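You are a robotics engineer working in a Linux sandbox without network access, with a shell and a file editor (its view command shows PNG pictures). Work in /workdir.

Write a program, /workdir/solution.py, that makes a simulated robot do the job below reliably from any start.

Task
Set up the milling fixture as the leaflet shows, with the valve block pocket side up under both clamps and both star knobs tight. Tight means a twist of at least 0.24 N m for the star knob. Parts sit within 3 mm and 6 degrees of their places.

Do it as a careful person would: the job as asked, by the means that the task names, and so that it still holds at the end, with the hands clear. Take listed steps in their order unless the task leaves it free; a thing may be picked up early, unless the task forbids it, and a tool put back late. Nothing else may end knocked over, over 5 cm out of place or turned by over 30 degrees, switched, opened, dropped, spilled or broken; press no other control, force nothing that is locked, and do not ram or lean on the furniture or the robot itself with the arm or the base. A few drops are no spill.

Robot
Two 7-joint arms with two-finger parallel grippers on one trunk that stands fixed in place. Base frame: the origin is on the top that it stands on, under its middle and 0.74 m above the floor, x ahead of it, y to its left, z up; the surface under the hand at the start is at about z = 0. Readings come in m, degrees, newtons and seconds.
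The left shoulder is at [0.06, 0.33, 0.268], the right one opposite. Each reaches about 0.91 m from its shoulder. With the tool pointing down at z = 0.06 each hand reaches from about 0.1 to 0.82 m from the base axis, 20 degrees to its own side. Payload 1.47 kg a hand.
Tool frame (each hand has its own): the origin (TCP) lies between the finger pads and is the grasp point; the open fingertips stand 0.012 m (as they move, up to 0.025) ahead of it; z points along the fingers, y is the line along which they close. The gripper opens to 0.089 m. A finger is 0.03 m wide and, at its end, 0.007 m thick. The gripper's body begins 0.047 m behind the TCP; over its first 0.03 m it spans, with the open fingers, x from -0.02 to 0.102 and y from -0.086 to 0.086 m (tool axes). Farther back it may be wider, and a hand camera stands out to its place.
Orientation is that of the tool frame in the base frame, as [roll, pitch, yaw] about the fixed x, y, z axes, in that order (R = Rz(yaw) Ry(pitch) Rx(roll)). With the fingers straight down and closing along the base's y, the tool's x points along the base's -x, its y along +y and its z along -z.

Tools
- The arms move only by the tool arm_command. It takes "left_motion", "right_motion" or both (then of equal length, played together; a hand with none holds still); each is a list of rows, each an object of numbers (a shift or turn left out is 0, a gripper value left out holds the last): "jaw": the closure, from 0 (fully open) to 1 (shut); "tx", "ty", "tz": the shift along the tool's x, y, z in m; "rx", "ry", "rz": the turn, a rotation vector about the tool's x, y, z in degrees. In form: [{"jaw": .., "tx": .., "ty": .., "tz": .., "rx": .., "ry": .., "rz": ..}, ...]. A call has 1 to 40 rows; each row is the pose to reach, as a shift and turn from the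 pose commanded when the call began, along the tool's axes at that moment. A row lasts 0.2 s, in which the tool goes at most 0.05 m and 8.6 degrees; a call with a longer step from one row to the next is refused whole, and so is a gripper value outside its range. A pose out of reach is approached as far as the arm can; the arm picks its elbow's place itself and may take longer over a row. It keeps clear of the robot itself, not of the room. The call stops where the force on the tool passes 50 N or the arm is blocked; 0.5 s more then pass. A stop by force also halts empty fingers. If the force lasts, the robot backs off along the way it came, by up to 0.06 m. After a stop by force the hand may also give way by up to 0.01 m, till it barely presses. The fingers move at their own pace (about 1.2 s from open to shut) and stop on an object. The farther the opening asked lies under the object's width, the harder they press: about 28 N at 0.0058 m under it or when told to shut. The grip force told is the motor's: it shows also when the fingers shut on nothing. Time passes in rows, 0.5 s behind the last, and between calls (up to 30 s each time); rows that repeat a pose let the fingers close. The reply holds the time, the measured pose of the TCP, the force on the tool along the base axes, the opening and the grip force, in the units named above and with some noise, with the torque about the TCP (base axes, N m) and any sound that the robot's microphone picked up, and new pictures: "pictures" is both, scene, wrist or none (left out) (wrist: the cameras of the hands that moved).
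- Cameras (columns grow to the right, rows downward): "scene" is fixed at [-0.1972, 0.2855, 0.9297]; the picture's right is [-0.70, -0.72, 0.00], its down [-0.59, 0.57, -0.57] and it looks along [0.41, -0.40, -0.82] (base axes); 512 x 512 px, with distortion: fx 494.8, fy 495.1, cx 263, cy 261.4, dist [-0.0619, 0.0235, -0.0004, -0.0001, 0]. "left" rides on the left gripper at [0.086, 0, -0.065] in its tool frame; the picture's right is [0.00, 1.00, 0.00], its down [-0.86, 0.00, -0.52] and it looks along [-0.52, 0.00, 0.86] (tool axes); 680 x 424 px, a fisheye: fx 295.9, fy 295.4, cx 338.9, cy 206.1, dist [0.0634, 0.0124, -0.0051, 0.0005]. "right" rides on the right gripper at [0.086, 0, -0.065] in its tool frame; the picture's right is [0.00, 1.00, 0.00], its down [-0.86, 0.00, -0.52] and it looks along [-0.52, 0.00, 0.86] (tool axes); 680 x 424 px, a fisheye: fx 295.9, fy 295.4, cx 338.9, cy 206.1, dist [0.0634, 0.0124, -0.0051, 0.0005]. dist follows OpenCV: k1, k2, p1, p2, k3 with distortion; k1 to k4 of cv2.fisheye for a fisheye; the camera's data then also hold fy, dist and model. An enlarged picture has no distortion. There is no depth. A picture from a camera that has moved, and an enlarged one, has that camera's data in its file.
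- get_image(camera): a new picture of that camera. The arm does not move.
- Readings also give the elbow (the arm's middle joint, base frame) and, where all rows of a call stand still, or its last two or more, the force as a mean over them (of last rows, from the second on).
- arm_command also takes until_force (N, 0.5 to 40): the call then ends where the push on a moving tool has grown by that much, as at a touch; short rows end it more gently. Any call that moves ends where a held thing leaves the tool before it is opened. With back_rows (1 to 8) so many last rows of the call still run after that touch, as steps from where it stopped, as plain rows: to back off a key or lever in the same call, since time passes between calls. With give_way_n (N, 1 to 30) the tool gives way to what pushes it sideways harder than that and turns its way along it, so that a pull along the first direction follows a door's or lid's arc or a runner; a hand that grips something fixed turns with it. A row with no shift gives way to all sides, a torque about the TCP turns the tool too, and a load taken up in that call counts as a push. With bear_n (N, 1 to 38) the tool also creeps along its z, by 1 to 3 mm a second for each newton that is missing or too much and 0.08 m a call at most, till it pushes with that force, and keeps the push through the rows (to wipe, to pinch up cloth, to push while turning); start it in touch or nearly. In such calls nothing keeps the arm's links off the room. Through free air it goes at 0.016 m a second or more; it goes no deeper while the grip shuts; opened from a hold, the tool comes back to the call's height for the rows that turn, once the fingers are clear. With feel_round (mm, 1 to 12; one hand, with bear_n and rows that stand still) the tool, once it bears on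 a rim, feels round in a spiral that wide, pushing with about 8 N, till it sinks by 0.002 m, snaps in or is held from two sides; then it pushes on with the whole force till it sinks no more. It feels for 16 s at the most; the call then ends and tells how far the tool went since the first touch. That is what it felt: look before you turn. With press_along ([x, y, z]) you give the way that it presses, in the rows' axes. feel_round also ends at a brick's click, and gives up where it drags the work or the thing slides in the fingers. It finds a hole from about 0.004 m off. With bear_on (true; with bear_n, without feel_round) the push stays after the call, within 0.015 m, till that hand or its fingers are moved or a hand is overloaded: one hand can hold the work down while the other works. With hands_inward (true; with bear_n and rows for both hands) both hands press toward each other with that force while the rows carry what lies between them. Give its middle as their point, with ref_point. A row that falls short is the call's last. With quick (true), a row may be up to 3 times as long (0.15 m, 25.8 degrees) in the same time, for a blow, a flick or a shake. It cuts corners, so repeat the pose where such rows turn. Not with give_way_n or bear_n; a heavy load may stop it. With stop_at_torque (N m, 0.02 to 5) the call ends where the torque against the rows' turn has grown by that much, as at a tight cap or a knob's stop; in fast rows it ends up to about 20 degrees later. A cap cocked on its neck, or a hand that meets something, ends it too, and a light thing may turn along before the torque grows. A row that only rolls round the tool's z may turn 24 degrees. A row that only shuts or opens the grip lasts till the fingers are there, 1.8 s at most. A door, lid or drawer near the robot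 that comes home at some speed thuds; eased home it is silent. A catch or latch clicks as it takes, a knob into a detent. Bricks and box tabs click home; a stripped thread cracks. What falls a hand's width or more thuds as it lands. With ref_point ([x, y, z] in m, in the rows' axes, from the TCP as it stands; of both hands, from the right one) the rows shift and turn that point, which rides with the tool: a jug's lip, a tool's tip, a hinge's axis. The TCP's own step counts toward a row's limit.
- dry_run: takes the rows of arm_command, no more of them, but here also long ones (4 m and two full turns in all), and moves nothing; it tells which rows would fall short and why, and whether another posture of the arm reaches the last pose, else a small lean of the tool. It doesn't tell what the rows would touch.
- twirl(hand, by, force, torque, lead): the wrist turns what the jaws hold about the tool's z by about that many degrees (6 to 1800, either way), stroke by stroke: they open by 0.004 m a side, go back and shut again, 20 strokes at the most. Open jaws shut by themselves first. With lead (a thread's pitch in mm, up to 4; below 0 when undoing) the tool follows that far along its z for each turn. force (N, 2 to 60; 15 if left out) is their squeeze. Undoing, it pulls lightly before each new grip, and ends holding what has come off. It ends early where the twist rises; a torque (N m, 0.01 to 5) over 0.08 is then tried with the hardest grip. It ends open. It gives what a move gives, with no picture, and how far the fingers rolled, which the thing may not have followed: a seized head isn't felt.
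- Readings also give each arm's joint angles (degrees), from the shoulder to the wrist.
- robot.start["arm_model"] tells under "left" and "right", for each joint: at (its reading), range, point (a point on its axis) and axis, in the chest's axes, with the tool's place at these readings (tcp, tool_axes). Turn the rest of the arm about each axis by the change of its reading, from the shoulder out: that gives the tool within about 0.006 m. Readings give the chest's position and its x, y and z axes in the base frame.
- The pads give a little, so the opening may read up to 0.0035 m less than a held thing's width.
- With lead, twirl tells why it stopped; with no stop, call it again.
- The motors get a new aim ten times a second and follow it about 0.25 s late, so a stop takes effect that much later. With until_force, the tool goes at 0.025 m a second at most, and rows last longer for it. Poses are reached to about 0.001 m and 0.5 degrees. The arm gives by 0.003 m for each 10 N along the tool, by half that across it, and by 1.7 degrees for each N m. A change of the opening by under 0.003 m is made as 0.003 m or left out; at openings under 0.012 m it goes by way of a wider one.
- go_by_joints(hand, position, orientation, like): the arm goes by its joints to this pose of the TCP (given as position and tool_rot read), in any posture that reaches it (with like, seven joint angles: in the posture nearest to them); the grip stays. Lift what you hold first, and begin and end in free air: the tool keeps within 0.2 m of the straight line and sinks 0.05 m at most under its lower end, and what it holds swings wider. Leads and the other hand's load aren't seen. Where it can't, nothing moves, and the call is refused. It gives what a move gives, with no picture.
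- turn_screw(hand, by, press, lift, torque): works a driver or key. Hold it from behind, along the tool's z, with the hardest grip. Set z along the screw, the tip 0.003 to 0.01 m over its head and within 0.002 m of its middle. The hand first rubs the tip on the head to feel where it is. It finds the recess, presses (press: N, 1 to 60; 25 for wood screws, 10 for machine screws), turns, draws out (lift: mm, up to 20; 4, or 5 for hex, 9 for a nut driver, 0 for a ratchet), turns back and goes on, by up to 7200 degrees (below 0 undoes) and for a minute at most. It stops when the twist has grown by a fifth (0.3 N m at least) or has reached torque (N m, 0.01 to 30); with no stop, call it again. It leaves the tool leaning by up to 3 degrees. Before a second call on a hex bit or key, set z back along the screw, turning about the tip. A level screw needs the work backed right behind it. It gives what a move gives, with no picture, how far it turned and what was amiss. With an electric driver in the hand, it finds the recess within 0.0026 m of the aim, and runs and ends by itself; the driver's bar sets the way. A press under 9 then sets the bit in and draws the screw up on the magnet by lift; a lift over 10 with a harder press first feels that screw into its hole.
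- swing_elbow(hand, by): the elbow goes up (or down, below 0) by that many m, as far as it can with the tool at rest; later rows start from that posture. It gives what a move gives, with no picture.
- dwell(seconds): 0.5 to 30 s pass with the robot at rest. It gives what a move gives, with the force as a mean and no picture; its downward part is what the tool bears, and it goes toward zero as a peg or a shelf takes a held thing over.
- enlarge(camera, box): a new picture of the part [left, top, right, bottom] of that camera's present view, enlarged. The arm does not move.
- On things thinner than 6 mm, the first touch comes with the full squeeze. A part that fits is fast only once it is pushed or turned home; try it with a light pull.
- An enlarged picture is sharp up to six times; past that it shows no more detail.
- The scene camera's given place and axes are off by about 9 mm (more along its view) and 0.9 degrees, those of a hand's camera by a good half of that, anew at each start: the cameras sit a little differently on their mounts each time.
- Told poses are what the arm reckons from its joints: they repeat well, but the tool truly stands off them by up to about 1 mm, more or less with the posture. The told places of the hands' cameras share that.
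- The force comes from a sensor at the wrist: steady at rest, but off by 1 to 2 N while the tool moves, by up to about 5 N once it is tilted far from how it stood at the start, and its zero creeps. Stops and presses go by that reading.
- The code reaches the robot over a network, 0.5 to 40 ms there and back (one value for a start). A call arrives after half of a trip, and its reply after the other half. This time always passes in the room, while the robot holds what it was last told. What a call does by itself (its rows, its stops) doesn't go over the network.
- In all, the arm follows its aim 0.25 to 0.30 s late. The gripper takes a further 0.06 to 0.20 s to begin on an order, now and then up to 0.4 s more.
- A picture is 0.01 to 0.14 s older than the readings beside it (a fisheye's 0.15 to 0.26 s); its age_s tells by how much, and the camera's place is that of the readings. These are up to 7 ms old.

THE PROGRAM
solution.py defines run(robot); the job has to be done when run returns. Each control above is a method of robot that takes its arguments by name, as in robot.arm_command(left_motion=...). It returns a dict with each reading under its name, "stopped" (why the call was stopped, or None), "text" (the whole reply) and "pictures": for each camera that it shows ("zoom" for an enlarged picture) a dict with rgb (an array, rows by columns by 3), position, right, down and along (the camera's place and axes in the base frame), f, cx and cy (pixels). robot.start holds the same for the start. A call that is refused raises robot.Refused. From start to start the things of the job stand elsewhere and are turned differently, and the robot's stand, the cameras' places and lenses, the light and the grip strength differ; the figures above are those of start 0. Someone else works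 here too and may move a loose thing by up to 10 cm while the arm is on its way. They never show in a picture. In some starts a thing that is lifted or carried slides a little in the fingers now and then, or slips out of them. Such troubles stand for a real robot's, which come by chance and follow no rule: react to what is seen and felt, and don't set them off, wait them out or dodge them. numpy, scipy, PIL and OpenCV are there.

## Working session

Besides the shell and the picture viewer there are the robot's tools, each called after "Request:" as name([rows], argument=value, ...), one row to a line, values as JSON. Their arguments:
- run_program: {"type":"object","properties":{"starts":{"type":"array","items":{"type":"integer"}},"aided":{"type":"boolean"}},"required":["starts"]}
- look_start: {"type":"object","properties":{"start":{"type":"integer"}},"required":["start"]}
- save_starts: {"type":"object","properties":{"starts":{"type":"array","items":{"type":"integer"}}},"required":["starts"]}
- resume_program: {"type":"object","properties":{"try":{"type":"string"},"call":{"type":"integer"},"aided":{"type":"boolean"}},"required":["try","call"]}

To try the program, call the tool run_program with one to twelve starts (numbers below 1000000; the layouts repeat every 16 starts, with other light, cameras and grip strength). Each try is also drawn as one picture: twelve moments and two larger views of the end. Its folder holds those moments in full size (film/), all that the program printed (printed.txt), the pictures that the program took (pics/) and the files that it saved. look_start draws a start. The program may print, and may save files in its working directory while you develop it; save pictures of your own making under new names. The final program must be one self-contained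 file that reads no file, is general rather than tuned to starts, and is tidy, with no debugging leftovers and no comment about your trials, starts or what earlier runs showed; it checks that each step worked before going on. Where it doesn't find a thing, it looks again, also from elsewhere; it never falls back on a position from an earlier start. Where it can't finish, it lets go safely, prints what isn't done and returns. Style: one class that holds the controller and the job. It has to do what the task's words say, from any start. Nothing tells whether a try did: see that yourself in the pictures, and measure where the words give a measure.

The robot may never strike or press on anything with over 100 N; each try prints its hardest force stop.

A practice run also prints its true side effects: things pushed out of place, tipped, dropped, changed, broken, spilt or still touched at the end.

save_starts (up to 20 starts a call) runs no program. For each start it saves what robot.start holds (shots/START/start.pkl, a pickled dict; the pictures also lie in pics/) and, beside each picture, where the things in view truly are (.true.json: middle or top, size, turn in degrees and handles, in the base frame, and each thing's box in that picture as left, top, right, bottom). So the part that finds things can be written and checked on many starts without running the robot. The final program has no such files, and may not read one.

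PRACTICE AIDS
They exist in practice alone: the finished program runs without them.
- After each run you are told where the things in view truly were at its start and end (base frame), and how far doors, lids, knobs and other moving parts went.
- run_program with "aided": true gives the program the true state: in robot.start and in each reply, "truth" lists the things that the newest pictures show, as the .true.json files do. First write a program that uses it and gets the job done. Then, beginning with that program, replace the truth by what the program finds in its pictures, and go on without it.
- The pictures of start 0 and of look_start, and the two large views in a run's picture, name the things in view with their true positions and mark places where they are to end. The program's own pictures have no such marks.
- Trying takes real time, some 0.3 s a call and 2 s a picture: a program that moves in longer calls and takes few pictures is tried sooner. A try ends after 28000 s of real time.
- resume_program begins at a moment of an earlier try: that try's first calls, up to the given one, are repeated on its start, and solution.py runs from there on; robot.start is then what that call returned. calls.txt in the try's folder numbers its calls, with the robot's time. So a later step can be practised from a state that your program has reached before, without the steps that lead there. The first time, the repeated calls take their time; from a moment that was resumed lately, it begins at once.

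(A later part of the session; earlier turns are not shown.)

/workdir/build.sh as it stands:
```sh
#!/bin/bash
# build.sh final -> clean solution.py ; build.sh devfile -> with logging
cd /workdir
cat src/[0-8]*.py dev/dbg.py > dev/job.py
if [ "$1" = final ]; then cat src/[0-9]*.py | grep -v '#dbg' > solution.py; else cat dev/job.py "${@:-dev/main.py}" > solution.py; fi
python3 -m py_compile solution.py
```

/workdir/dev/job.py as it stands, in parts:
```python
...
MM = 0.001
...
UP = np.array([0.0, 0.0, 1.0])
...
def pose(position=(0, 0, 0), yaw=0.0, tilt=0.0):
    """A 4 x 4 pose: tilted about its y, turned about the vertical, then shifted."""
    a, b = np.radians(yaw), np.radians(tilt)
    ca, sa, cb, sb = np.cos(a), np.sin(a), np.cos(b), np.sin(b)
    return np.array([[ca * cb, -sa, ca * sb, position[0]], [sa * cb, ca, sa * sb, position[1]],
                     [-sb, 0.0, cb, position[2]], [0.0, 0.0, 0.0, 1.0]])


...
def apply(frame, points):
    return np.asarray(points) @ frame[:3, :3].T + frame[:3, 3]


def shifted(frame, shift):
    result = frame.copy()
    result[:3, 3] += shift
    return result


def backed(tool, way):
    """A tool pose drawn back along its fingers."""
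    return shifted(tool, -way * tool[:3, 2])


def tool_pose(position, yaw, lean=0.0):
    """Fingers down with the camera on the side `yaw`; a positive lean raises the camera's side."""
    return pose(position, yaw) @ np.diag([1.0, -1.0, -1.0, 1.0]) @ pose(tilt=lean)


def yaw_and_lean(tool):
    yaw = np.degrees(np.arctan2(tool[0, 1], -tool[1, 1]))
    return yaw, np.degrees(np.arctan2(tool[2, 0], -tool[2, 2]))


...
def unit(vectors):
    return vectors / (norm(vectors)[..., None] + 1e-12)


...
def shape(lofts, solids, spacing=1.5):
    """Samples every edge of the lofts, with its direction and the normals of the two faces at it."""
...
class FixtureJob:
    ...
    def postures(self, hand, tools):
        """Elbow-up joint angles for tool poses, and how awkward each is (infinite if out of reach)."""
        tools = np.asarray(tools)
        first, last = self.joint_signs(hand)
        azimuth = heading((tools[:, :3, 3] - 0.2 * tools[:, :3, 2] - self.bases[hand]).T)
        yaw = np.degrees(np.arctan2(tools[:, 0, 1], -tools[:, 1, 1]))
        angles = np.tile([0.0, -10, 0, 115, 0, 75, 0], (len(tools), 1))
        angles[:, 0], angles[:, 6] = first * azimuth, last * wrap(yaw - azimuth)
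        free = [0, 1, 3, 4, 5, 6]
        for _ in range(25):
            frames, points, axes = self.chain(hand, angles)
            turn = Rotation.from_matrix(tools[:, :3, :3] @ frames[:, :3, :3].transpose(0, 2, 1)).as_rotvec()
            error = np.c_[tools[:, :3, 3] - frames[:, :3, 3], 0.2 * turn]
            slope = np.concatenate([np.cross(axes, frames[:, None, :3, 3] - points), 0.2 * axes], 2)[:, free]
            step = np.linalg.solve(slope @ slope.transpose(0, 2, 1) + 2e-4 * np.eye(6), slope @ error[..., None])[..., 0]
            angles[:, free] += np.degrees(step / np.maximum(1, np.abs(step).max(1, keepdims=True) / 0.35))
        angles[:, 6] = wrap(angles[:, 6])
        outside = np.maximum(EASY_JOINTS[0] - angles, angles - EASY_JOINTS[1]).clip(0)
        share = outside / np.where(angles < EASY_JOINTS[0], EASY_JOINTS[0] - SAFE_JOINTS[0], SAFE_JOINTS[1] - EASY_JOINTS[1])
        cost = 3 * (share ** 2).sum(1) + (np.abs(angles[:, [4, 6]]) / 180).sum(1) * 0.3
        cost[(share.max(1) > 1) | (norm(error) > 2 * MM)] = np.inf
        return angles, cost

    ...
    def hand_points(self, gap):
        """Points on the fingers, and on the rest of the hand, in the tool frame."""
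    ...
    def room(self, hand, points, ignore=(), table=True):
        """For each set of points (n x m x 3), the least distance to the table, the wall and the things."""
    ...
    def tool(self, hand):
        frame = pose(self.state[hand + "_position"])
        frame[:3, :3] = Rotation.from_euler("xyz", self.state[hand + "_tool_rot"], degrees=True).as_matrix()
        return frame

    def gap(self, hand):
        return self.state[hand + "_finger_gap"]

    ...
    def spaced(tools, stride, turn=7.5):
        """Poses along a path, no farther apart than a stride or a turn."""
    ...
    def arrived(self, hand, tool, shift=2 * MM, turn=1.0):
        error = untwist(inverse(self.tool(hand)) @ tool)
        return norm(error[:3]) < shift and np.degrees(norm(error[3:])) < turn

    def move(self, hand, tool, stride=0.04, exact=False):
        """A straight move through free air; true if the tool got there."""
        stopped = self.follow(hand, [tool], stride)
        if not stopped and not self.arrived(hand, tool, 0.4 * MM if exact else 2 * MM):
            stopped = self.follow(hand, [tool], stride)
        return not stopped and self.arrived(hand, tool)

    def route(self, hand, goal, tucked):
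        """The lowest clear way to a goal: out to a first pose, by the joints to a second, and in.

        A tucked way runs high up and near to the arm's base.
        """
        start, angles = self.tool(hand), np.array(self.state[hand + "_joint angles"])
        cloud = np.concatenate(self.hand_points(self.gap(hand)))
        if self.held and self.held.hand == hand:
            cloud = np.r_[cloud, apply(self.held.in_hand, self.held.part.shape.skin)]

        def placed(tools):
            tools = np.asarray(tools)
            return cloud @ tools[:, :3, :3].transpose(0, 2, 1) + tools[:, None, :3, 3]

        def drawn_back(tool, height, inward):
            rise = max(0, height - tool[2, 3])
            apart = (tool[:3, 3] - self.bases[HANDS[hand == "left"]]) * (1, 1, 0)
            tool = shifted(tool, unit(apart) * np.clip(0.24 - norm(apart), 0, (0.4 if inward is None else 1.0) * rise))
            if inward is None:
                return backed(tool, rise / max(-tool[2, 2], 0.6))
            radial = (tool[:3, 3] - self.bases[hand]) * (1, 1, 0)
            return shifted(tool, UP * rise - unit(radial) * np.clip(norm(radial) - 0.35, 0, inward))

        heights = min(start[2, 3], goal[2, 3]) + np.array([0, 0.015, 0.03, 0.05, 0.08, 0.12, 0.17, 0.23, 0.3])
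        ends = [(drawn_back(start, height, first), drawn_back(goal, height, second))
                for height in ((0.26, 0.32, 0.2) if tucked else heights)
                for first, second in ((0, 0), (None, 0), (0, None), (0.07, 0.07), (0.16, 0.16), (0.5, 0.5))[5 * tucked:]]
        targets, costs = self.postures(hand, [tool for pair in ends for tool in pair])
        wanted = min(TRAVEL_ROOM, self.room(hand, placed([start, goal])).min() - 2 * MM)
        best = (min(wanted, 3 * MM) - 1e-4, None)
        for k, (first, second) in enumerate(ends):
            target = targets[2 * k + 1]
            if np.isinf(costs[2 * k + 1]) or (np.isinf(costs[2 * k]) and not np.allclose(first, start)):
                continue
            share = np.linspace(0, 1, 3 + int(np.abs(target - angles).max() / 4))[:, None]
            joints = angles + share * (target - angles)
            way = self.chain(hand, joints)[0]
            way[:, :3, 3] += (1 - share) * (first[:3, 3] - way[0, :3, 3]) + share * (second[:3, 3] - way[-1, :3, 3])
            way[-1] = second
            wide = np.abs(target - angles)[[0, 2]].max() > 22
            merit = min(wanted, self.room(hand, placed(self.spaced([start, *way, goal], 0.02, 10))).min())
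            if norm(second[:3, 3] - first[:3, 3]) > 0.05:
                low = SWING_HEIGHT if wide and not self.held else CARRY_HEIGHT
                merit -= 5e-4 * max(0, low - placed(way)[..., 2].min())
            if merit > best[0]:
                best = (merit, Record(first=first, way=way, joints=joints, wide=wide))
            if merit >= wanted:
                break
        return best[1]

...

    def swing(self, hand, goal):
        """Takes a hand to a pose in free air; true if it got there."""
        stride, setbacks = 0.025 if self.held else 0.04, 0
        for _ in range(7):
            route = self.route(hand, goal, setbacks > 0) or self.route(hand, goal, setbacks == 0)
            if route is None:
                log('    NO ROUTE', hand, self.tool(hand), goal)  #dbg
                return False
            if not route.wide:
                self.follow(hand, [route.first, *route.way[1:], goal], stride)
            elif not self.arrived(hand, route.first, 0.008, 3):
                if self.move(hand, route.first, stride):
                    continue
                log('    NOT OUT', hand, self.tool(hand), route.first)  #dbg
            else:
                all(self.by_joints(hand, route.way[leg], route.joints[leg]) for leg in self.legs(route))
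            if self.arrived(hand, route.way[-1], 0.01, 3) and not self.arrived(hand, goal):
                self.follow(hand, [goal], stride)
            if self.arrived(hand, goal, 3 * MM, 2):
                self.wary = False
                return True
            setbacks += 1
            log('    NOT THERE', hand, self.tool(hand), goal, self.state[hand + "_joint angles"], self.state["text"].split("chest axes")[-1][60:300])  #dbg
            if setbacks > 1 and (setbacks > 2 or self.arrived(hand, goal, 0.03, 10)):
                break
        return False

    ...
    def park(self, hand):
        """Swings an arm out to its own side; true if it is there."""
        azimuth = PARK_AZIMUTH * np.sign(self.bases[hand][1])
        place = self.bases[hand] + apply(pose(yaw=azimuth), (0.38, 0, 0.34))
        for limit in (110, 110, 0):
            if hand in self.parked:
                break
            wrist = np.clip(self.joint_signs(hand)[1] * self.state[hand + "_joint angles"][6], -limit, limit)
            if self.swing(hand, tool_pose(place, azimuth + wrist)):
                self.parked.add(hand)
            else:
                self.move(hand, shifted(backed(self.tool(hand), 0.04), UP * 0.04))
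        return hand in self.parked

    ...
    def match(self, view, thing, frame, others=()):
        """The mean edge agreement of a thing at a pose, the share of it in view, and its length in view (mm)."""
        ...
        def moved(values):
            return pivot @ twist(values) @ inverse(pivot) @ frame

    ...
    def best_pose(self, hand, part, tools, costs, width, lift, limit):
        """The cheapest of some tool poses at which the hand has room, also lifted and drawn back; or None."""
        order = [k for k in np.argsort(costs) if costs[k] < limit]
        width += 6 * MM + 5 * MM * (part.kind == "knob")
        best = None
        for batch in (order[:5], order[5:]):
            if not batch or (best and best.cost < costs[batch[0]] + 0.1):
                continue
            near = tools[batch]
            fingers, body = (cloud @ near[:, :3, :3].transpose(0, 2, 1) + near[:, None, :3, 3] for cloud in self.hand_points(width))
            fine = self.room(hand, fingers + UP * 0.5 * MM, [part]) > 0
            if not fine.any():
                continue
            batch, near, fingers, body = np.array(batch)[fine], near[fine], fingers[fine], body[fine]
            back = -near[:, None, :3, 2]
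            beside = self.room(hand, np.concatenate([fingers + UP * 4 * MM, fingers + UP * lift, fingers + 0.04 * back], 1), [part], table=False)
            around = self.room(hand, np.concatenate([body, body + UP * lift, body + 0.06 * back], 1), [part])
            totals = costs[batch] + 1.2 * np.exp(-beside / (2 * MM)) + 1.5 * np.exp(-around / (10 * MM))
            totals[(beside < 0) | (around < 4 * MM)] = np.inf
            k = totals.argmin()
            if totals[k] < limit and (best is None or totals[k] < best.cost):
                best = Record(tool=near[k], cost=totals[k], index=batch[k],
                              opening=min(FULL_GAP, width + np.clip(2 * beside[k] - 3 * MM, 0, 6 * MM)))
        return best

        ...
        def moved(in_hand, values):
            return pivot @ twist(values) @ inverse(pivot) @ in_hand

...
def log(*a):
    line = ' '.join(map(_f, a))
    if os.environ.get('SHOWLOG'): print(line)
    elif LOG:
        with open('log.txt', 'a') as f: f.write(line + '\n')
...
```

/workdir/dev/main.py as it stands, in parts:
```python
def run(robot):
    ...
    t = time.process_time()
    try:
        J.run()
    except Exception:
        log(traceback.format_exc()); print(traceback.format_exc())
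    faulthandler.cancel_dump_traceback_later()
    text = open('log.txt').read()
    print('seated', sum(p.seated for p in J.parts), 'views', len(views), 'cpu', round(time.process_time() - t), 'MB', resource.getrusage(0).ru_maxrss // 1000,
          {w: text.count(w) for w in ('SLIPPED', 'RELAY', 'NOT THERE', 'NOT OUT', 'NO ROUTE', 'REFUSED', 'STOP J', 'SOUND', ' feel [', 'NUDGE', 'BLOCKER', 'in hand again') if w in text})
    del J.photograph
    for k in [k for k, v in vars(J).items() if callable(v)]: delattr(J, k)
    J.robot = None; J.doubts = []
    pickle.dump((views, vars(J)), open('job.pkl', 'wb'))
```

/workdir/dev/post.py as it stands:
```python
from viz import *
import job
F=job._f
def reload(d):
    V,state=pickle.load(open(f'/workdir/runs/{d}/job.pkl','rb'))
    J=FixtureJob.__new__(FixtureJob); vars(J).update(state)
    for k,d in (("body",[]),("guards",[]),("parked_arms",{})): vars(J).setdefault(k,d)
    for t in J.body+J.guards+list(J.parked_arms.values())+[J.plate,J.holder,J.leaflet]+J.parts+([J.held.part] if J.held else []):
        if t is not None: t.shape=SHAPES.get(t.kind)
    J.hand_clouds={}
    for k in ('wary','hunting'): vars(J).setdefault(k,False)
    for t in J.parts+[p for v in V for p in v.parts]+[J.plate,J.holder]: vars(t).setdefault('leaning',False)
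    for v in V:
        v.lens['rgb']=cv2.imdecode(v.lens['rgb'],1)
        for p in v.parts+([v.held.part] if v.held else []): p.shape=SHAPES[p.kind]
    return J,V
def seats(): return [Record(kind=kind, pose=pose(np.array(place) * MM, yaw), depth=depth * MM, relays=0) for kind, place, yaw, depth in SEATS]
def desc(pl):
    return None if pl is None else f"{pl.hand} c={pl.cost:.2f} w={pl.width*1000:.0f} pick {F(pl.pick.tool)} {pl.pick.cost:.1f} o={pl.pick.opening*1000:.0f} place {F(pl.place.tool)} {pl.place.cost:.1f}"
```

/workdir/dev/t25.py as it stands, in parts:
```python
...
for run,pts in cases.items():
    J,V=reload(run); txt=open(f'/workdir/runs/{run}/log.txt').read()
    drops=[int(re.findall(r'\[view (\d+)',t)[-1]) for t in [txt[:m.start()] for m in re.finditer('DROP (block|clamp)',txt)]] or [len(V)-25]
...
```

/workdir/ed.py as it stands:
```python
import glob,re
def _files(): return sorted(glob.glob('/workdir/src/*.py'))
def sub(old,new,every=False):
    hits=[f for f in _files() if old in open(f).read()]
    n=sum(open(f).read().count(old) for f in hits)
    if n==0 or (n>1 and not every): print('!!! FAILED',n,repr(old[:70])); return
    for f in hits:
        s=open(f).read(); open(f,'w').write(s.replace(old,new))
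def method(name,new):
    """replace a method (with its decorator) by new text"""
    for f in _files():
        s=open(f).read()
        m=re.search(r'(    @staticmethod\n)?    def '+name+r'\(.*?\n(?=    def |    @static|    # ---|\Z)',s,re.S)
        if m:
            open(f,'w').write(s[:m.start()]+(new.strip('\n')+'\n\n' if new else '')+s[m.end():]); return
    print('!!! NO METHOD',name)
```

```bash
cd /workdir && cat > tmp/e.py <<'EOF'
from ed import *
sub('''        cloud = np.concatenate(self.hand_points(self.gap(hand)))
        if self.held and self.held.hand == hand:
            cloud = np.r_[cloud, apply(self.held.in_hand, self.held.part.shape.skin)]

        def placed(tools):
            tools = np.asarray(tools)
            return cloud @ tools[:, :3, :3].transpose(0, 2, 1) + tools[:, None, :3, 3]

''','''
''')
sub("self.room(hand, placed([start, goal])).min()","self.leeway(hand, [start, goal]).min()")
sub("self.room(hand, placed(self.spaced([start, *way, goal], 0.02, 10))).min())","self.leeway(hand, self.spaced([start, *way, goal], 0.02, 10)).min())")
sub("low - placed(way)[..., 2].min())","low - self.swept(hand, way)[..., 2].min())")
sub('''        tools = np.asarray(tools)
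        return [self.room(hand, cloud @ tools[:, :3, :3].transpose(0, 2, 1) + tools[:, None, :3, 3], ignore, table or k == 1)
                for k, cloud in enumerate(self.hand_points(gap))]
''','''        return [self.room(hand, placed(tools, cloud), ignore, table or k == 1) for k, cloud in enumerate(self.hand_points(gap))]

    def swept(self, hand, tools):
        """Points on a hand as it is now, and on what it holds, at each tool pose."""
        load = [apply(self.held.in_hand, self.held.part.shape.skin)] if self.held and self.held.hand == hand else []
        return placed(tools, np.concatenate([*self.hand_points(self.gap(hand)), *load]))

    def leeway(self, hand, tools):
        return self.room(hand, self.swept(hand, tools))
''')
sub("(cloud @ near[:, :3, :3].transpose(0, 2, 1) + near[:, None, :3, 3] for cloud in self.hand_points(width))","(placed(near, cloud) for cloud in self.hand_points(width))")
sub('''def shifted(frame, shift):''','''def placed(frames, points):
    """The same points in each of several frames."""
    frames = np.asarray(frames)
    return points @ frames[:, :3, :3].transpose(0, 2, 1) + frames[:, None, :3, 3]


def shifted(frame, shift):''')
sub('''    def swing(self, hand, goal):''','''    def get_free(self, hand):
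        """Takes a hemmed-in hand to a freer pose nearby: higher, more upright or nearer home; true if it moved."""
        start = self.tool(hand)
        yaw, lean = yaw_and_lean(start)
        home = unit((self.bases[hand] + (0.35, 0, 0) - start[:3, 3]) * (1, 1, 0))
        tools = np.array([start] + [tool_pose(start[:3, 3] + UP * rise + home * way, yaw + turn, lean * share)
                                    for rise in (0.02, 0.06, 0.12) for way in (0, 0.06, 0.15)
                                    for turn in (0, -35, 35) for share in (0, 0.5, 1)])
        rooms = self.leeway(hand, tools)
        merits = (rooms.clip(max=0.05) / 0.03 + tools[:, 2, 3].clip(max=0.2) / 0.1 - 2 * tools[:, 2, 2]
                  - 0.3 * self.postures(hand, tools)[1].clip(max=9))
        for k in np.argsort(-merits)[:(merits > merits[0] + 0.4).sum()]:
            if self.leeway(hand, self.spaced([start, tools[k]], 0.01, 4)).min() > min(rooms[0], 6 * MM) - MM:
                log('    FREE', hand, start, tools[k])  #dbg
                self.move(hand, tools[k], 0.02)
                return not self.arrived(hand, start, 0.01, 3)
        return False

    def swing(self, hand, goal):''')
sub('''            if route is None:
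                log('    NO ROUTE', hand, self.tool(hand), goal)  #dbg
                return False
''','''            if route is None:
                log('    NO ROUTE', hand, self.tool(hand), goal)  #dbg
                if self.get_free(hand):
                    continue
                return False
''')
sub('''                self.move(hand, shifted(backed(self.tool(hand), 0.04), UP * 0.04))
''','''                self.get_free(hand)
''')
EOF
PYTHONPATH=. python3 tmp/e.py && ./build.sh && cd dev && cat > t33.py <<'EOF'
from post import *
import re
from scipy.spatial.transform import Rotation
def put(J,hand,t):
    J.state=dict(J.state); J.state[hand+'_position']=t[:3,3]; J.state[hand+'_tool_rot']=Rotation.from_matrix(t[:3,:3]).as_euler('xyz',degrees=True)
    J.state[hand+'_joint angles']=J.postures(hand,[t])[0][0]
def parse(s):
    m=re.match(r'\[(.*?)\] yaw (\S+) lean (\S+)',s); return tool_pose(np.array(m[1].split(),float)/1000,float(m[2]),float(m[3]))
for run in sys.argv[1:]:
    J,V=reload(run); J.held=None; seen=set(); view=0
    J.move=lambda hand,t,*a,**k: put(J,hand,t)
    for line in open(f'/workdir/runs/{run}/log.txt'):
        if '[view' in line: view=int(line.split()[1])
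        if 'NO ROUTE' in line and line not in seen and len(seen)<12:
            seen.add(line); hand=line.split()[2]; a,b=[parse(s) for s in re.findall(r'<(.*?)>',line)]
            J.parts=V[view].parts; put(J,hand,a); J.state[hand+'_finger_gap']=V[view].gap; out=[]; t=time.time()
            for _ in range(4):
                r=J.route(hand,b,False) or J.route(hand,b,True); out.append('route' if r else 'none')
                if r or not J.get_free(hand): break
                out.append(F(J.tool(hand)))
            print(run,hand,F(a),F(b),out,round(time.time()-t))
EOF
python3 t33.py 028_start0 027_start19 027_start26 | cut -c1-260
```

```text
028_start0 right <[353.4  34.3  52.4] yaw -60.0 lean 69.2> <[-130.1 -659.2  340. ] yaw 130.0 lean 0.0> ['none', '<[ 376.4 -113.9  172.4] yaw -25.0 lean -0.0>', 'route'] 2
028_start0 right <[334.4  66.3 106.5] yaw -59.9 lean 69.0> <[-130.1 -659.2  340. ] yaw 130.0 lean 0.0> ['none', '<[362.5 -81.1 166.5] yaw -59.9 lean 0.0>', 'route'] 2
028_start0 right <[320.6  91.1 148.5] yaw -59.9 lean 69.1> <[-130.1 -659.2  340. ] yaw -120.0 lean 0.0> ['none', '<[351.7 -55.6 208.5] yaw -24.9 lean -0.0>', 'route'] 1
028_start0 right <[320.6  91.  148.5] yaw -59.9 lean 69.1> <[-130.1 -659.2  340. ] yaw 130.0 lean 0.0> ['none', '<[351.7 -55.7 208.5] yaw -24.9 lean -0.0>', 'route'] 1
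028_start0 right <[320.6  91.  148.5] yaw -59.9 lean 69.1> <[-130.1 -659.2  340. ] yaw -120.0 lean 0.0> ['none', '<[351.7 -55.7 208.5] yaw -24.9 lean -0.0>', 'route'] 1
028_start0 right <[320.6  91.  148.5] yaw -59.9 lean 69.1> <[386.4  24.6  83.2] yaw 80.0 lean -30.0> ['none', '<[351.7 -55.7 208.5] yaw -24.9 lean -0.0>', 'route'] 1
028_start0 right <[320.6  91.  148.5] yaw -59.9 lean 69.1> <[392.7 -46.7  83.2] yaw -70.0 lean -30.0> ['none', '<[351.7 -55.7 208.5] yaw -24.9 lean -0.0>', 'route'] 1
028_start0 right <[320.6  91.  148.5] yaw -59.9 lean 69.1> <[347.9   6.6  83.2] yaw 150.0 lean -30.0> ['none', '<[351.7 -55.7 208.5] yaw -24.9 lean -0.0>', 'route'] 2
028_start0 right <[320.6  91.  148.5] yaw -59.9 lean 69.1> <[384.2  -8.4  96.3] yaw 40.0 lean -10.0> ['none', '<[351.7 -55.7 208.5] yaw -24.9 lean -0.0>', 'route'] 1
028_start0 right <[320.6  91.  148.5] yaw -59.9 lean 69.1> <[393.9 -28.4  90.3] yaw 130.0 lean 20.0> ['none', '<[351.7 -55.7 208.5] yaw -24.9 lean -0.0>', 'route'] 2
027_start19 right <[252.6 349.   98.8] yaw -39.8 lean -20.2> <[-130.2 -659.   340. ] yaw 145.6 lean 0.0> ['none', '<[286.4 202.9 218.8] yaw -4.8 lean 0.0>', 'route'] 1
027_start19 right <[263.5 339.9 177.4] yaw -39.8 lean -20.2> <[-130.2 -659.   340. ] yaw 143.1 lean 0.0> ['none', '<[295.5 193.4 237.4] yaw -4.8 lean 0.0>', 'route'] 1
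027_start19 right <[282.8 303.3 186.7] yaw 0.0 lean -9.8> <[-130.2 -659.   340. ] yaw 170.3 lean 0.0> ['none', '<[312.3 156.2 206.7] yaw 35.0 lean 0.0>', 'route'] 1
027_start19 right <[286.6 301.8 242.8] yaw -0.1 lean -9.7> <[-130.2 -659.   340. ] yaw 169.7 lean 0.0> ['none', '<[315.3 154.6 262.8] yaw 34.9 lean 0.0>', 'route'] 1
027_start19 right <[286.9 299.  248.9] yaw -0.1 lean -9.7> <[-130.2 -659.   340. ] yaw -120.0 lean 0.0> ['none', '<[315.7 151.8 268.9] yaw 34.9 lean 0.0>', 'route'] 1
027_start19 right <[286.7 297.  255.5] yaw -0.1 lean -9.7> <[-130.2 -659.   340. ] yaw 169.7 lean 0.0> ['none', '<[315.6 149.8 275.5] yaw 34.9 lean 0.0>', 'route'] 1
027_start19 right <[286.3 294.6 260.3] yaw 0.0 lean -9.7> <[-130.2 -659.   340. ] yaw 169.7 lean 0.0> ['none', '<[315.4 147.5 280.3] yaw 35.0 lean 0.0>', 'route'] 1
027_start19 right <[285.8 292.2 266.8] yaw -0.1 lean -9.7> <[-130.2 -659.   340. ] yaw -120.0 lean 0.0> ['none', '<[315.1 145.1 286.8] yaw 34.9 lean 0.0>', 'route'] 1
027_start26 left <[ 83.6 166.6 347.7] yaw 14.9 lean 20.0> <[114.2 -30.2 186. ] yaw 0.0 lean -10.0> ['none', '<[217.7 233.7 467.7] yaw -20.1 lean 0.0>', 'route'] 1
027_start26 left <[ 83.6 166.6 347.7] yaw 14.9 lean 20.0> <[112.2 -45.9 186. ] yaw -15.0 lean -10.0> ['none', '<[217.7 233.7 467.7] yaw -20.1 lean 0.0>', 'route'] 1
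027_start26 left <[ 83.6 166.6 347.7] yaw 14.9 lean 20.0> <[106.1 -60.6 186. ] yaw -30.0 lean -10.0> ['none', '<[217.7 233.7 467.7] yaw -20.1 lean 0.0>', 'route'] 1
027_start26 left <[ 83.6 166.6 347.7] yaw 14.9 lean 20.0> <[ 96.5 -73.2 186. ] yaw -45.0 lean -10.0> ['none', '<[217.7 233.7 467.7] yaw -20.1 lean 0.0>', 'route'] 1
027_start26 right <[280.  355.6 122.8] yaw 89.6 lean 9.1> <[-130. -659.  340.] yaw -100.3 lean 0.0> ['none', '<[308.  208.2 242.8] yaw 54.6 lean 0.0>', 'route'] 1
027_start26 left <[ 73.1 -91.8 186.6] yaw -75.0 lean -10.0> <[ 76.4  94.5 194. ] yaw 30.0 lean 0.0> ['route'] 1
027_start26 left <[ 73.1 -91.8 186.6] yaw -75.0 lean -10.0> <[ 71.6 100.8 194. ] yaw 45.0 lean 0.0> ['none', '<[166.7  25.4 306.6] yaw -75.0 lean 0.0>', 'route'] 1
027_start26 left <[104.3 113.7 348.1] yaw -15.0 lean 19.9> <[103.  -60.5 186. ] yaw -15.0 lean -10.0> ['route'] 0
027_start26 left <[104.3 113.7 348.1] yaw -15.0 lean 19.9> <[ 97.  -75.1 186. ] yaw -30.0 lean -10.0> ['none'] 1
027_start26 left <[104.3 113.7 348.1] yaw -15.0 lean 19.9> <[ 87.3 -87.7 186. ] yaw -45.0 lean -10.0> ['none'] 1
027_start26 left <[104.3 113.7 348.1] yaw -15.0 lean 19.9> <[ 74.8 -97.4 186. ] yaw -60.0 lean -10.0> ['none'] 1
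027_start26 left <[  57.2 -107.6  186.3] yaw -44.6 lean -10.1> <[ 60.4 116.8 194. ] yaw 0.0 lean 0.0> ['none', '<[151.4   9.2 306.3] yaw -79.6 lean 0.0>', 'route'] 1
```

```bash
cd /workdir && n=$(grep -n SLIPPED runs/028_start4/log.txt | tail -1 | cut -d: -f1); sed -n "$n,1135p" runs/028_start4/log.txt | grep -v 'guess\|None$\|^inspect\|\[view\|^tile' | cut -c1-230 | head -50; for s in 6 9 15 13; do grep 'DROP\|SEARCHED\|TRUTH\|SOUND' runs/028_start$s/log.txt | grep -v 'z 81\| 81.\]\| 72.\]' | cut -c1-110; done
```

```text
  SLIPPED 1009 [ 0.2794 -0.3403  0.1166]
  seating [ 0.0513 -0.2831 28.7197] {score=0.2668 share=0.9607 length=296.8}
      [snap 45 ]
  seating [ 0.1255 -0.1105 16.494 ] {score=0.2635 share=0.9758 length=303.9}
      [snap 46 ]
   TRUTH strap clamp [ 280. -160.   72.] tilt 180 yaw 90
   TRUTH strap clamp [ 282. -341.   91.] tilt 25 yaw -84
  blob [ 0.2691 -0.3444  0.025 ] 27 True True (clamp, 0.41, [ 0.2827 -0.343   0.0943], 0.4778, 1.039, True)
   SEARCHED 1056 set()
1056 clamp <[ 277.2 -342.7   91.9] yaw 96.0 z [ 0.91  -0.052  0.412]> (right, RELAY, 5.966, <[ 295.  -346.7  108.1] yaw 6.0 lean -39.1>, 0.088, <[-2.5 -0.  24.3] yaw -90.0 lean 0.0>)
  hover <[ 280.3 -342.8   91.8] yaw 97.2 z [ 0.914 -0.03   0.406]> [ 3.097   0.0486 -0.1558] {score=0.2388 share=1 length=320.1}
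      [snap 47 ]
  seating [-0.1278 -0.0115 18.4278] {score=0.1803 share=1 length=275.5}
      [snap 48 ]
  seating [-0.1495  0.0883 25.2192] {score=0.3432 share=1 length=277.3}
      [snap 49 ]
   TRUTH strap clamp [ 280. -160.   72.] tilt 180 yaw 90
   TRUTH strap clamp [ 282. -341.   91.] tilt 25 yaw -84
  blob [ 0.2696 -0.3385  0.025 ] 30 True True (clamp, 0.72, [ 0.2809 -0.3423  0.0932], 0.7897, 1.341, True)
   SEARCHED 1108 set()
1108 clamp <[ 277.6 -339.7   88.9] yaw 89.3 z [ 0.546 -0.428  0.72 ]> (right, direct, 4.266, <[ 294.2 -348.9  112.9] yaw 107.7 lean 10.0>, 0.04, <[ 8.9  0.  29.4] yaw 0.0 lean -25.0>)
  hover <[ 278.6 -341.    88.4] yaw 90.2 z [ 0.557 -0.422  0.715]> [ 1.057  -1.248  -0.4359] {score=0.4327 share=1 length=267.6}
      [snap 50 ]
  seating [-0.0067 -0.2612 27.048 ] {score=0.224 share=1 length=311.3}
      [snap 51 ]
  seating [ 0.2512 -0.0316 16.0211] {score=0.2574 share=1 length=311.4}
      [snap 52 ]
   TRUTH strap clamp [ 280. -160.   72.] tilt 180 yaw 90
   TRUTH strap clamp [ 282. -341.   91.] tilt 25 yaw -84
  blob [ 0.2578 -0.3294  0.025 ] 22 True True (thin pin, 0, [ 0.2571 -0.325   0.034 ], 0.626, 0.938, False)
  blob [ 0.2506 -0.3073  0.025 ] 40 True True (clamp, 0.87, [ 0.2852 -0.3419  0.1026], 0.7867, 1.448, True)
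   SEARCHED 1276 set()
1276 clamp <[ 283.  -343.8   97.3] yaw 107.7 z [0.375 0.307 0.875]> (left, direct, 3.613, <[ 293.7 -330.8  124.1] yaw -78.1 lean 22.9>, 0.04, <[-1.9  0.  31.6] yaw 180.0 lean -10.0>)
  hover <[ 284.4 -341.5   97.6] yaw 114.4 z [0.352 0.332 0.875]> [1.2996 2.4625 0.3176] {score=0.4916 share=1 length=291.6}
      [snap 53 ]
    feel_to [-0.5164 -0.4921 -0.3842] None (-0.4, 0.1, -0.2)
  grip 0 0.028 23 (3.8, 3.3, 4.2)
  seating [ 0.1887 -0.3814 20.3351] {score=0.1349 share=1 length=312.7}
      [snap 54 ]
  seating [-0.0262 -0.1234 17.4735] {score=0.03645 share=1 length=306.6}
      [snap 55 ]
   TRUTH strap clamp [ 280. -160.   72.] tilt 180 yaw 90
   TRUTH strap clamp [ 283. -340.   91.] tilt 19 yaw -59
  blob [ 0.289 -0.35   0.025] 63 True True (thin pin, -0, [ 0.2867 -0.3503  0.034 ], 0.6324, 0.9471, False)
    NO ROUTE right <[ 101.6 -145.4  486.6] yaw -14.7 lean 19.8> <[104.1  54.5 187.2] yaw 0.0 lean -10.0>
    NO ROUTE right <[ 101.6 -145.4  486.6] yaw -14.7 lean 19.8> <[102.1  69.9 187.2] yaw 15.0 lean -10.0>
    NO ROUTE right <[ 101.6 -145.4  486.6] yaw -14.7 lean 19.8> <[ 96.2  84.2 187.2] yaw 30.0 lean -10.0>
    NO ROUTE right <[ 101.6 -145.4  486.6] yaw -14.7 lean 19.8> <[ 86.9  96.5 187.2] yaw 45.0 lean -10.0>
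  blob [ 0.2515 -0.3246  0.025 ] 27 True True (thin pin, -0, [ 0.259  -0.3207  0.034 ], 0.5241, 1.023, False)
   SEARCHED 1745 {'clamp'}
   SEARCHED 255.3 set()
  DROP clamp <[300.9  22.8 142.8] yaw -92.9 lean -1.0>
   TRUTH strap clamp [297. 401.   6.] tilt 0 yaw -3
   TRUTH strap clamp [445. -56.   6.] tilt 180 yaw 60
   SEARCHED 651.3 set()
  DROP clamp <[ 279.7 -145.2  139.6] yaw -89.9 lean -10.2>
   TRUTH strap clamp [ 319. -149.   36.] tilt 180 yaw -41
   SEARCHED 735.7 set()
  DROP washer <[302.7  16.1 135.1] yaw 56.4 lean 0.0>
   TRUTH thick washer [322.  85.  33.] tilt 0 yaw 43
   TRUTH thick washer [ 438. -326.   32.] tilt 0 yaw -100
   SEARCHED 847.6 set()
  DROP knob <[279.8  33.7 139.7] yaw 60.2 lean 0.3>
   TRUTH star knob [440. -67.  15.] tilt 61 yaw 117
   TRUTH star knob [353. 230.  14.] tilt 0 yaw -168
   SEARCHED 1035 set()
  DROP knob <[ 281.2 -133.9  149. ] yaw 40.1 lean -0.1>
  DROP ball <[ 356.6 -132.7  130.1] yaw -1.9 lean -19.2>
   TRUTH tooling ball [ 392. -131.    9.] tilt 90 yaw 90
   SEARCHED 1636 set()
   SEARCHED 150.1 set()
  DROP block <[340.4 102.9 167.7] yaw -62.3 lean -29.8>
    SOUND 385.9 arm_command heard: thud
   TRUTH valve block [311. 156.  27.] tilt 167 yaw -122
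   SEARCHED 404.6 set()
  DROP post <[ 278.7 -163.3  119.6] yaw 90.3 lean -10.0>
    SOUND 635.7 arm_command heard: thud
  DROP clamp <[260.8 122.  136. ] yaw 0.4 lean -5.4>
   TRUTH strap clamp [264. 130.   6.] tilt 0 yaw 137
   TRUTH strap clamp [419.  72.   6.] tilt 0 yaw 97
   SEARCHED 647.8 set()
   TRUTH strap clamp [279. 228.   6.] tilt 0 yaw 149
   TRUTH strap clamp [419.  72.   6.] tilt 0 yaw 97
   SEARCHED 667.5 set()
  DROP washer <[279.3  34.4 138.1] yaw -50.1 lean -0.2>
   TRUTH thick washer [297.   3.  76.] tilt 36 yaw -76
   TRUTH thick washer [ 337. -322.   32.] tilt 0 yaw -88
   SEARCHED 910.6 set()
   TRUTH thick washer [297.   3.  76.] tilt 36 yaw -76
   TRUTH thick washer [ 337. -322.   32.] tilt 0 yaw -88
   SEARCHED 936.1 set()
    SOUND 989.6 arm_command heard: thud
  DROP washer <[ 293.5 -182.5  143.1] yaw -62.4 lean -0.0>
   TRUTH thick washer [ 308. -209.    3.] tilt 180 yaw 90
   SEARCHED 1001 set()
  DROP knob <[317.7  -2.8 156. ] yaw -46.9 lean 0.2>
   TRUTH star knob [473. 102.  15.] tilt 61 yaw 21
   TRUTH star knob [388. 216.  14.] tilt 0 yaw -2
   SEARCHED 1083 set()
  DROP knob <[426.   34.8 136.7] yaw -30.4 lean 0.2>
    SOUND 1393 arm_command heard: thud
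   TRUTH star knob [465. -31.  15.] tilt 61 yaw 121
   TRUTH star knob [280.  34.  98.] tilt 0 yaw -79
   SEARCHED 1406 set()
    SOUND 1695 arm_command heard: thud
  DROP ball <[335.1 -57.2 169.2] yaw 0.7 lean -30.0>
   TRUTH tooling ball [467. -20.   9.] tilt 90 yaw -12
   SEARCHED 1727 set()
   SEARCHED 158 set()
  DROP clamp <[275.1  48.4 135.4] yaw 97.7 lean -0.2>
   TRUTH strap clamp [ 66. 194.   6.] tilt 0 yaw 126
   TRUTH strap clamp [234.  53.  44.] tilt 90 yaw 111
   SEARCHED 594.3 set()
   TRUTH strap clamp [ 66. 194.   6.] tilt 0 yaw 126
   TRUTH strap clamp [204. 172.   6.] tilt 0 yaw 111
   SEARCHED 657.7 set()
  DROP clamp <[141.2  -4.8 136.8] yaw 16.4 lean -23.7>
   TRUTH strap clamp [180. -32.   6.] tilt 180 yaw 73
   SEARCHED 733.2 set()
  DROP washer <[ 309.7 -208.7  134.7] yaw -61.5 lean -0.1>
   TRUTH thick washer [ 322. -250.   23.] tilt 180 yaw 105
   SEARCHED 856.1 set()
    SOUND 926.8 arm_command heard: thud
  DROP knob <[309.6  78.2 163.1] yaw 61.3 lean 0.3>
   TRUTH star knob [359. 372.  14.] tilt 0 yaw 48
   TRUTH star knob [462. 241.  15.] tilt 61 yaw 25
   SEARCHED 948.3 set()
  DROP knob <[413.3  79.7 147.6] yaw -28.5 lean -0.4>
    SOUND 1245 arm_command heard: thud
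   TRUTH star knob [411.  81.  14.] tilt 0 yaw 2
   TRUTH star knob [280.  34.  98.] tilt 0 yaw 102
   SEARCHED 1256 set()
  DROP ball <[321.  -63.3 171. ] yaw -10.4 lean 0.3>
   TRUTH tooling ball [387. -73.   9.] tilt 90 yaw -62
   SEARCHED 1523 set()
   SEARCHED 264.6 {'ball'}
   TRUTH tooling ball [ 396. -474.   27.] tilt 0 yaw 81
   SEARCHED 278.3 set()
   TRUTH rest button [ 395. -223.    8.] tilt 90 yaw 85
   TRUTH rest button [262. -96.  30.] tilt 0 yaw -40
   TRUTH rest button [ 176. -452.   13.] tilt 0 yaw 7
   SEARCHED 372.7 set()
   TRUTH thick locating pin [417.  -1.   6.] tilt 90 yaw 12
   SEARCHED 800.6 set()
  DROP block <[ 280.8 -147.7  135.9] yaw 89.7 lean -9.7>
   TRUTH valve block [ 317. -136.   49.] tilt 15 yaw -105
   SEARCHED 950.1 set()
  DROP post <[ 306.2 -326.2  125.7] yaw -43.7 lean -19.4>
   TRUTH heel post [280. -34.  45.] tilt 0 yaw 107
   TRUTH heel post [ 269. -367.   30.] tilt 90 yaw -103
   SEARCHED 1125 set()
   TRUTH strap clamp [486. 190.   6.] tilt 0 yaw -174
   TRUTH strap clamp [302.  45.   6.] tilt 0 yaw -174
   SEARCHED 1255 set()
  DROP washer <[281.5 -66.2 136.7] yaw -60.1 lean -0.2>
   TRUTH thick washer [ 348. -132.   33.] tilt 180 yaw -109
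   TRUTH thick washer [ 360. -369.   32.] tilt 0 yaw -89
   SEARCHED 1414 set()
  DROP washer <[ 282.  -234.2  138.2] yaw 19.9 lean 0.4>
   TRUTH thick washer [ 282. -235.   91.] tilt 41 yaw -75
   SEARCHED 1771 {'washer'}
   TRUTH thick washer [ 282. -235.   91.] tilt 41 yaw -75
   SEARCHED 2045 {'washer'}
```

```bash
cd /workdir && sed -i "s/'NUDGE', 'BLOCKER'/'NUDGE', 'FREE', 'BLOCKER'/" dev/main.py && ./build.sh && echo built
```

```text
built
```

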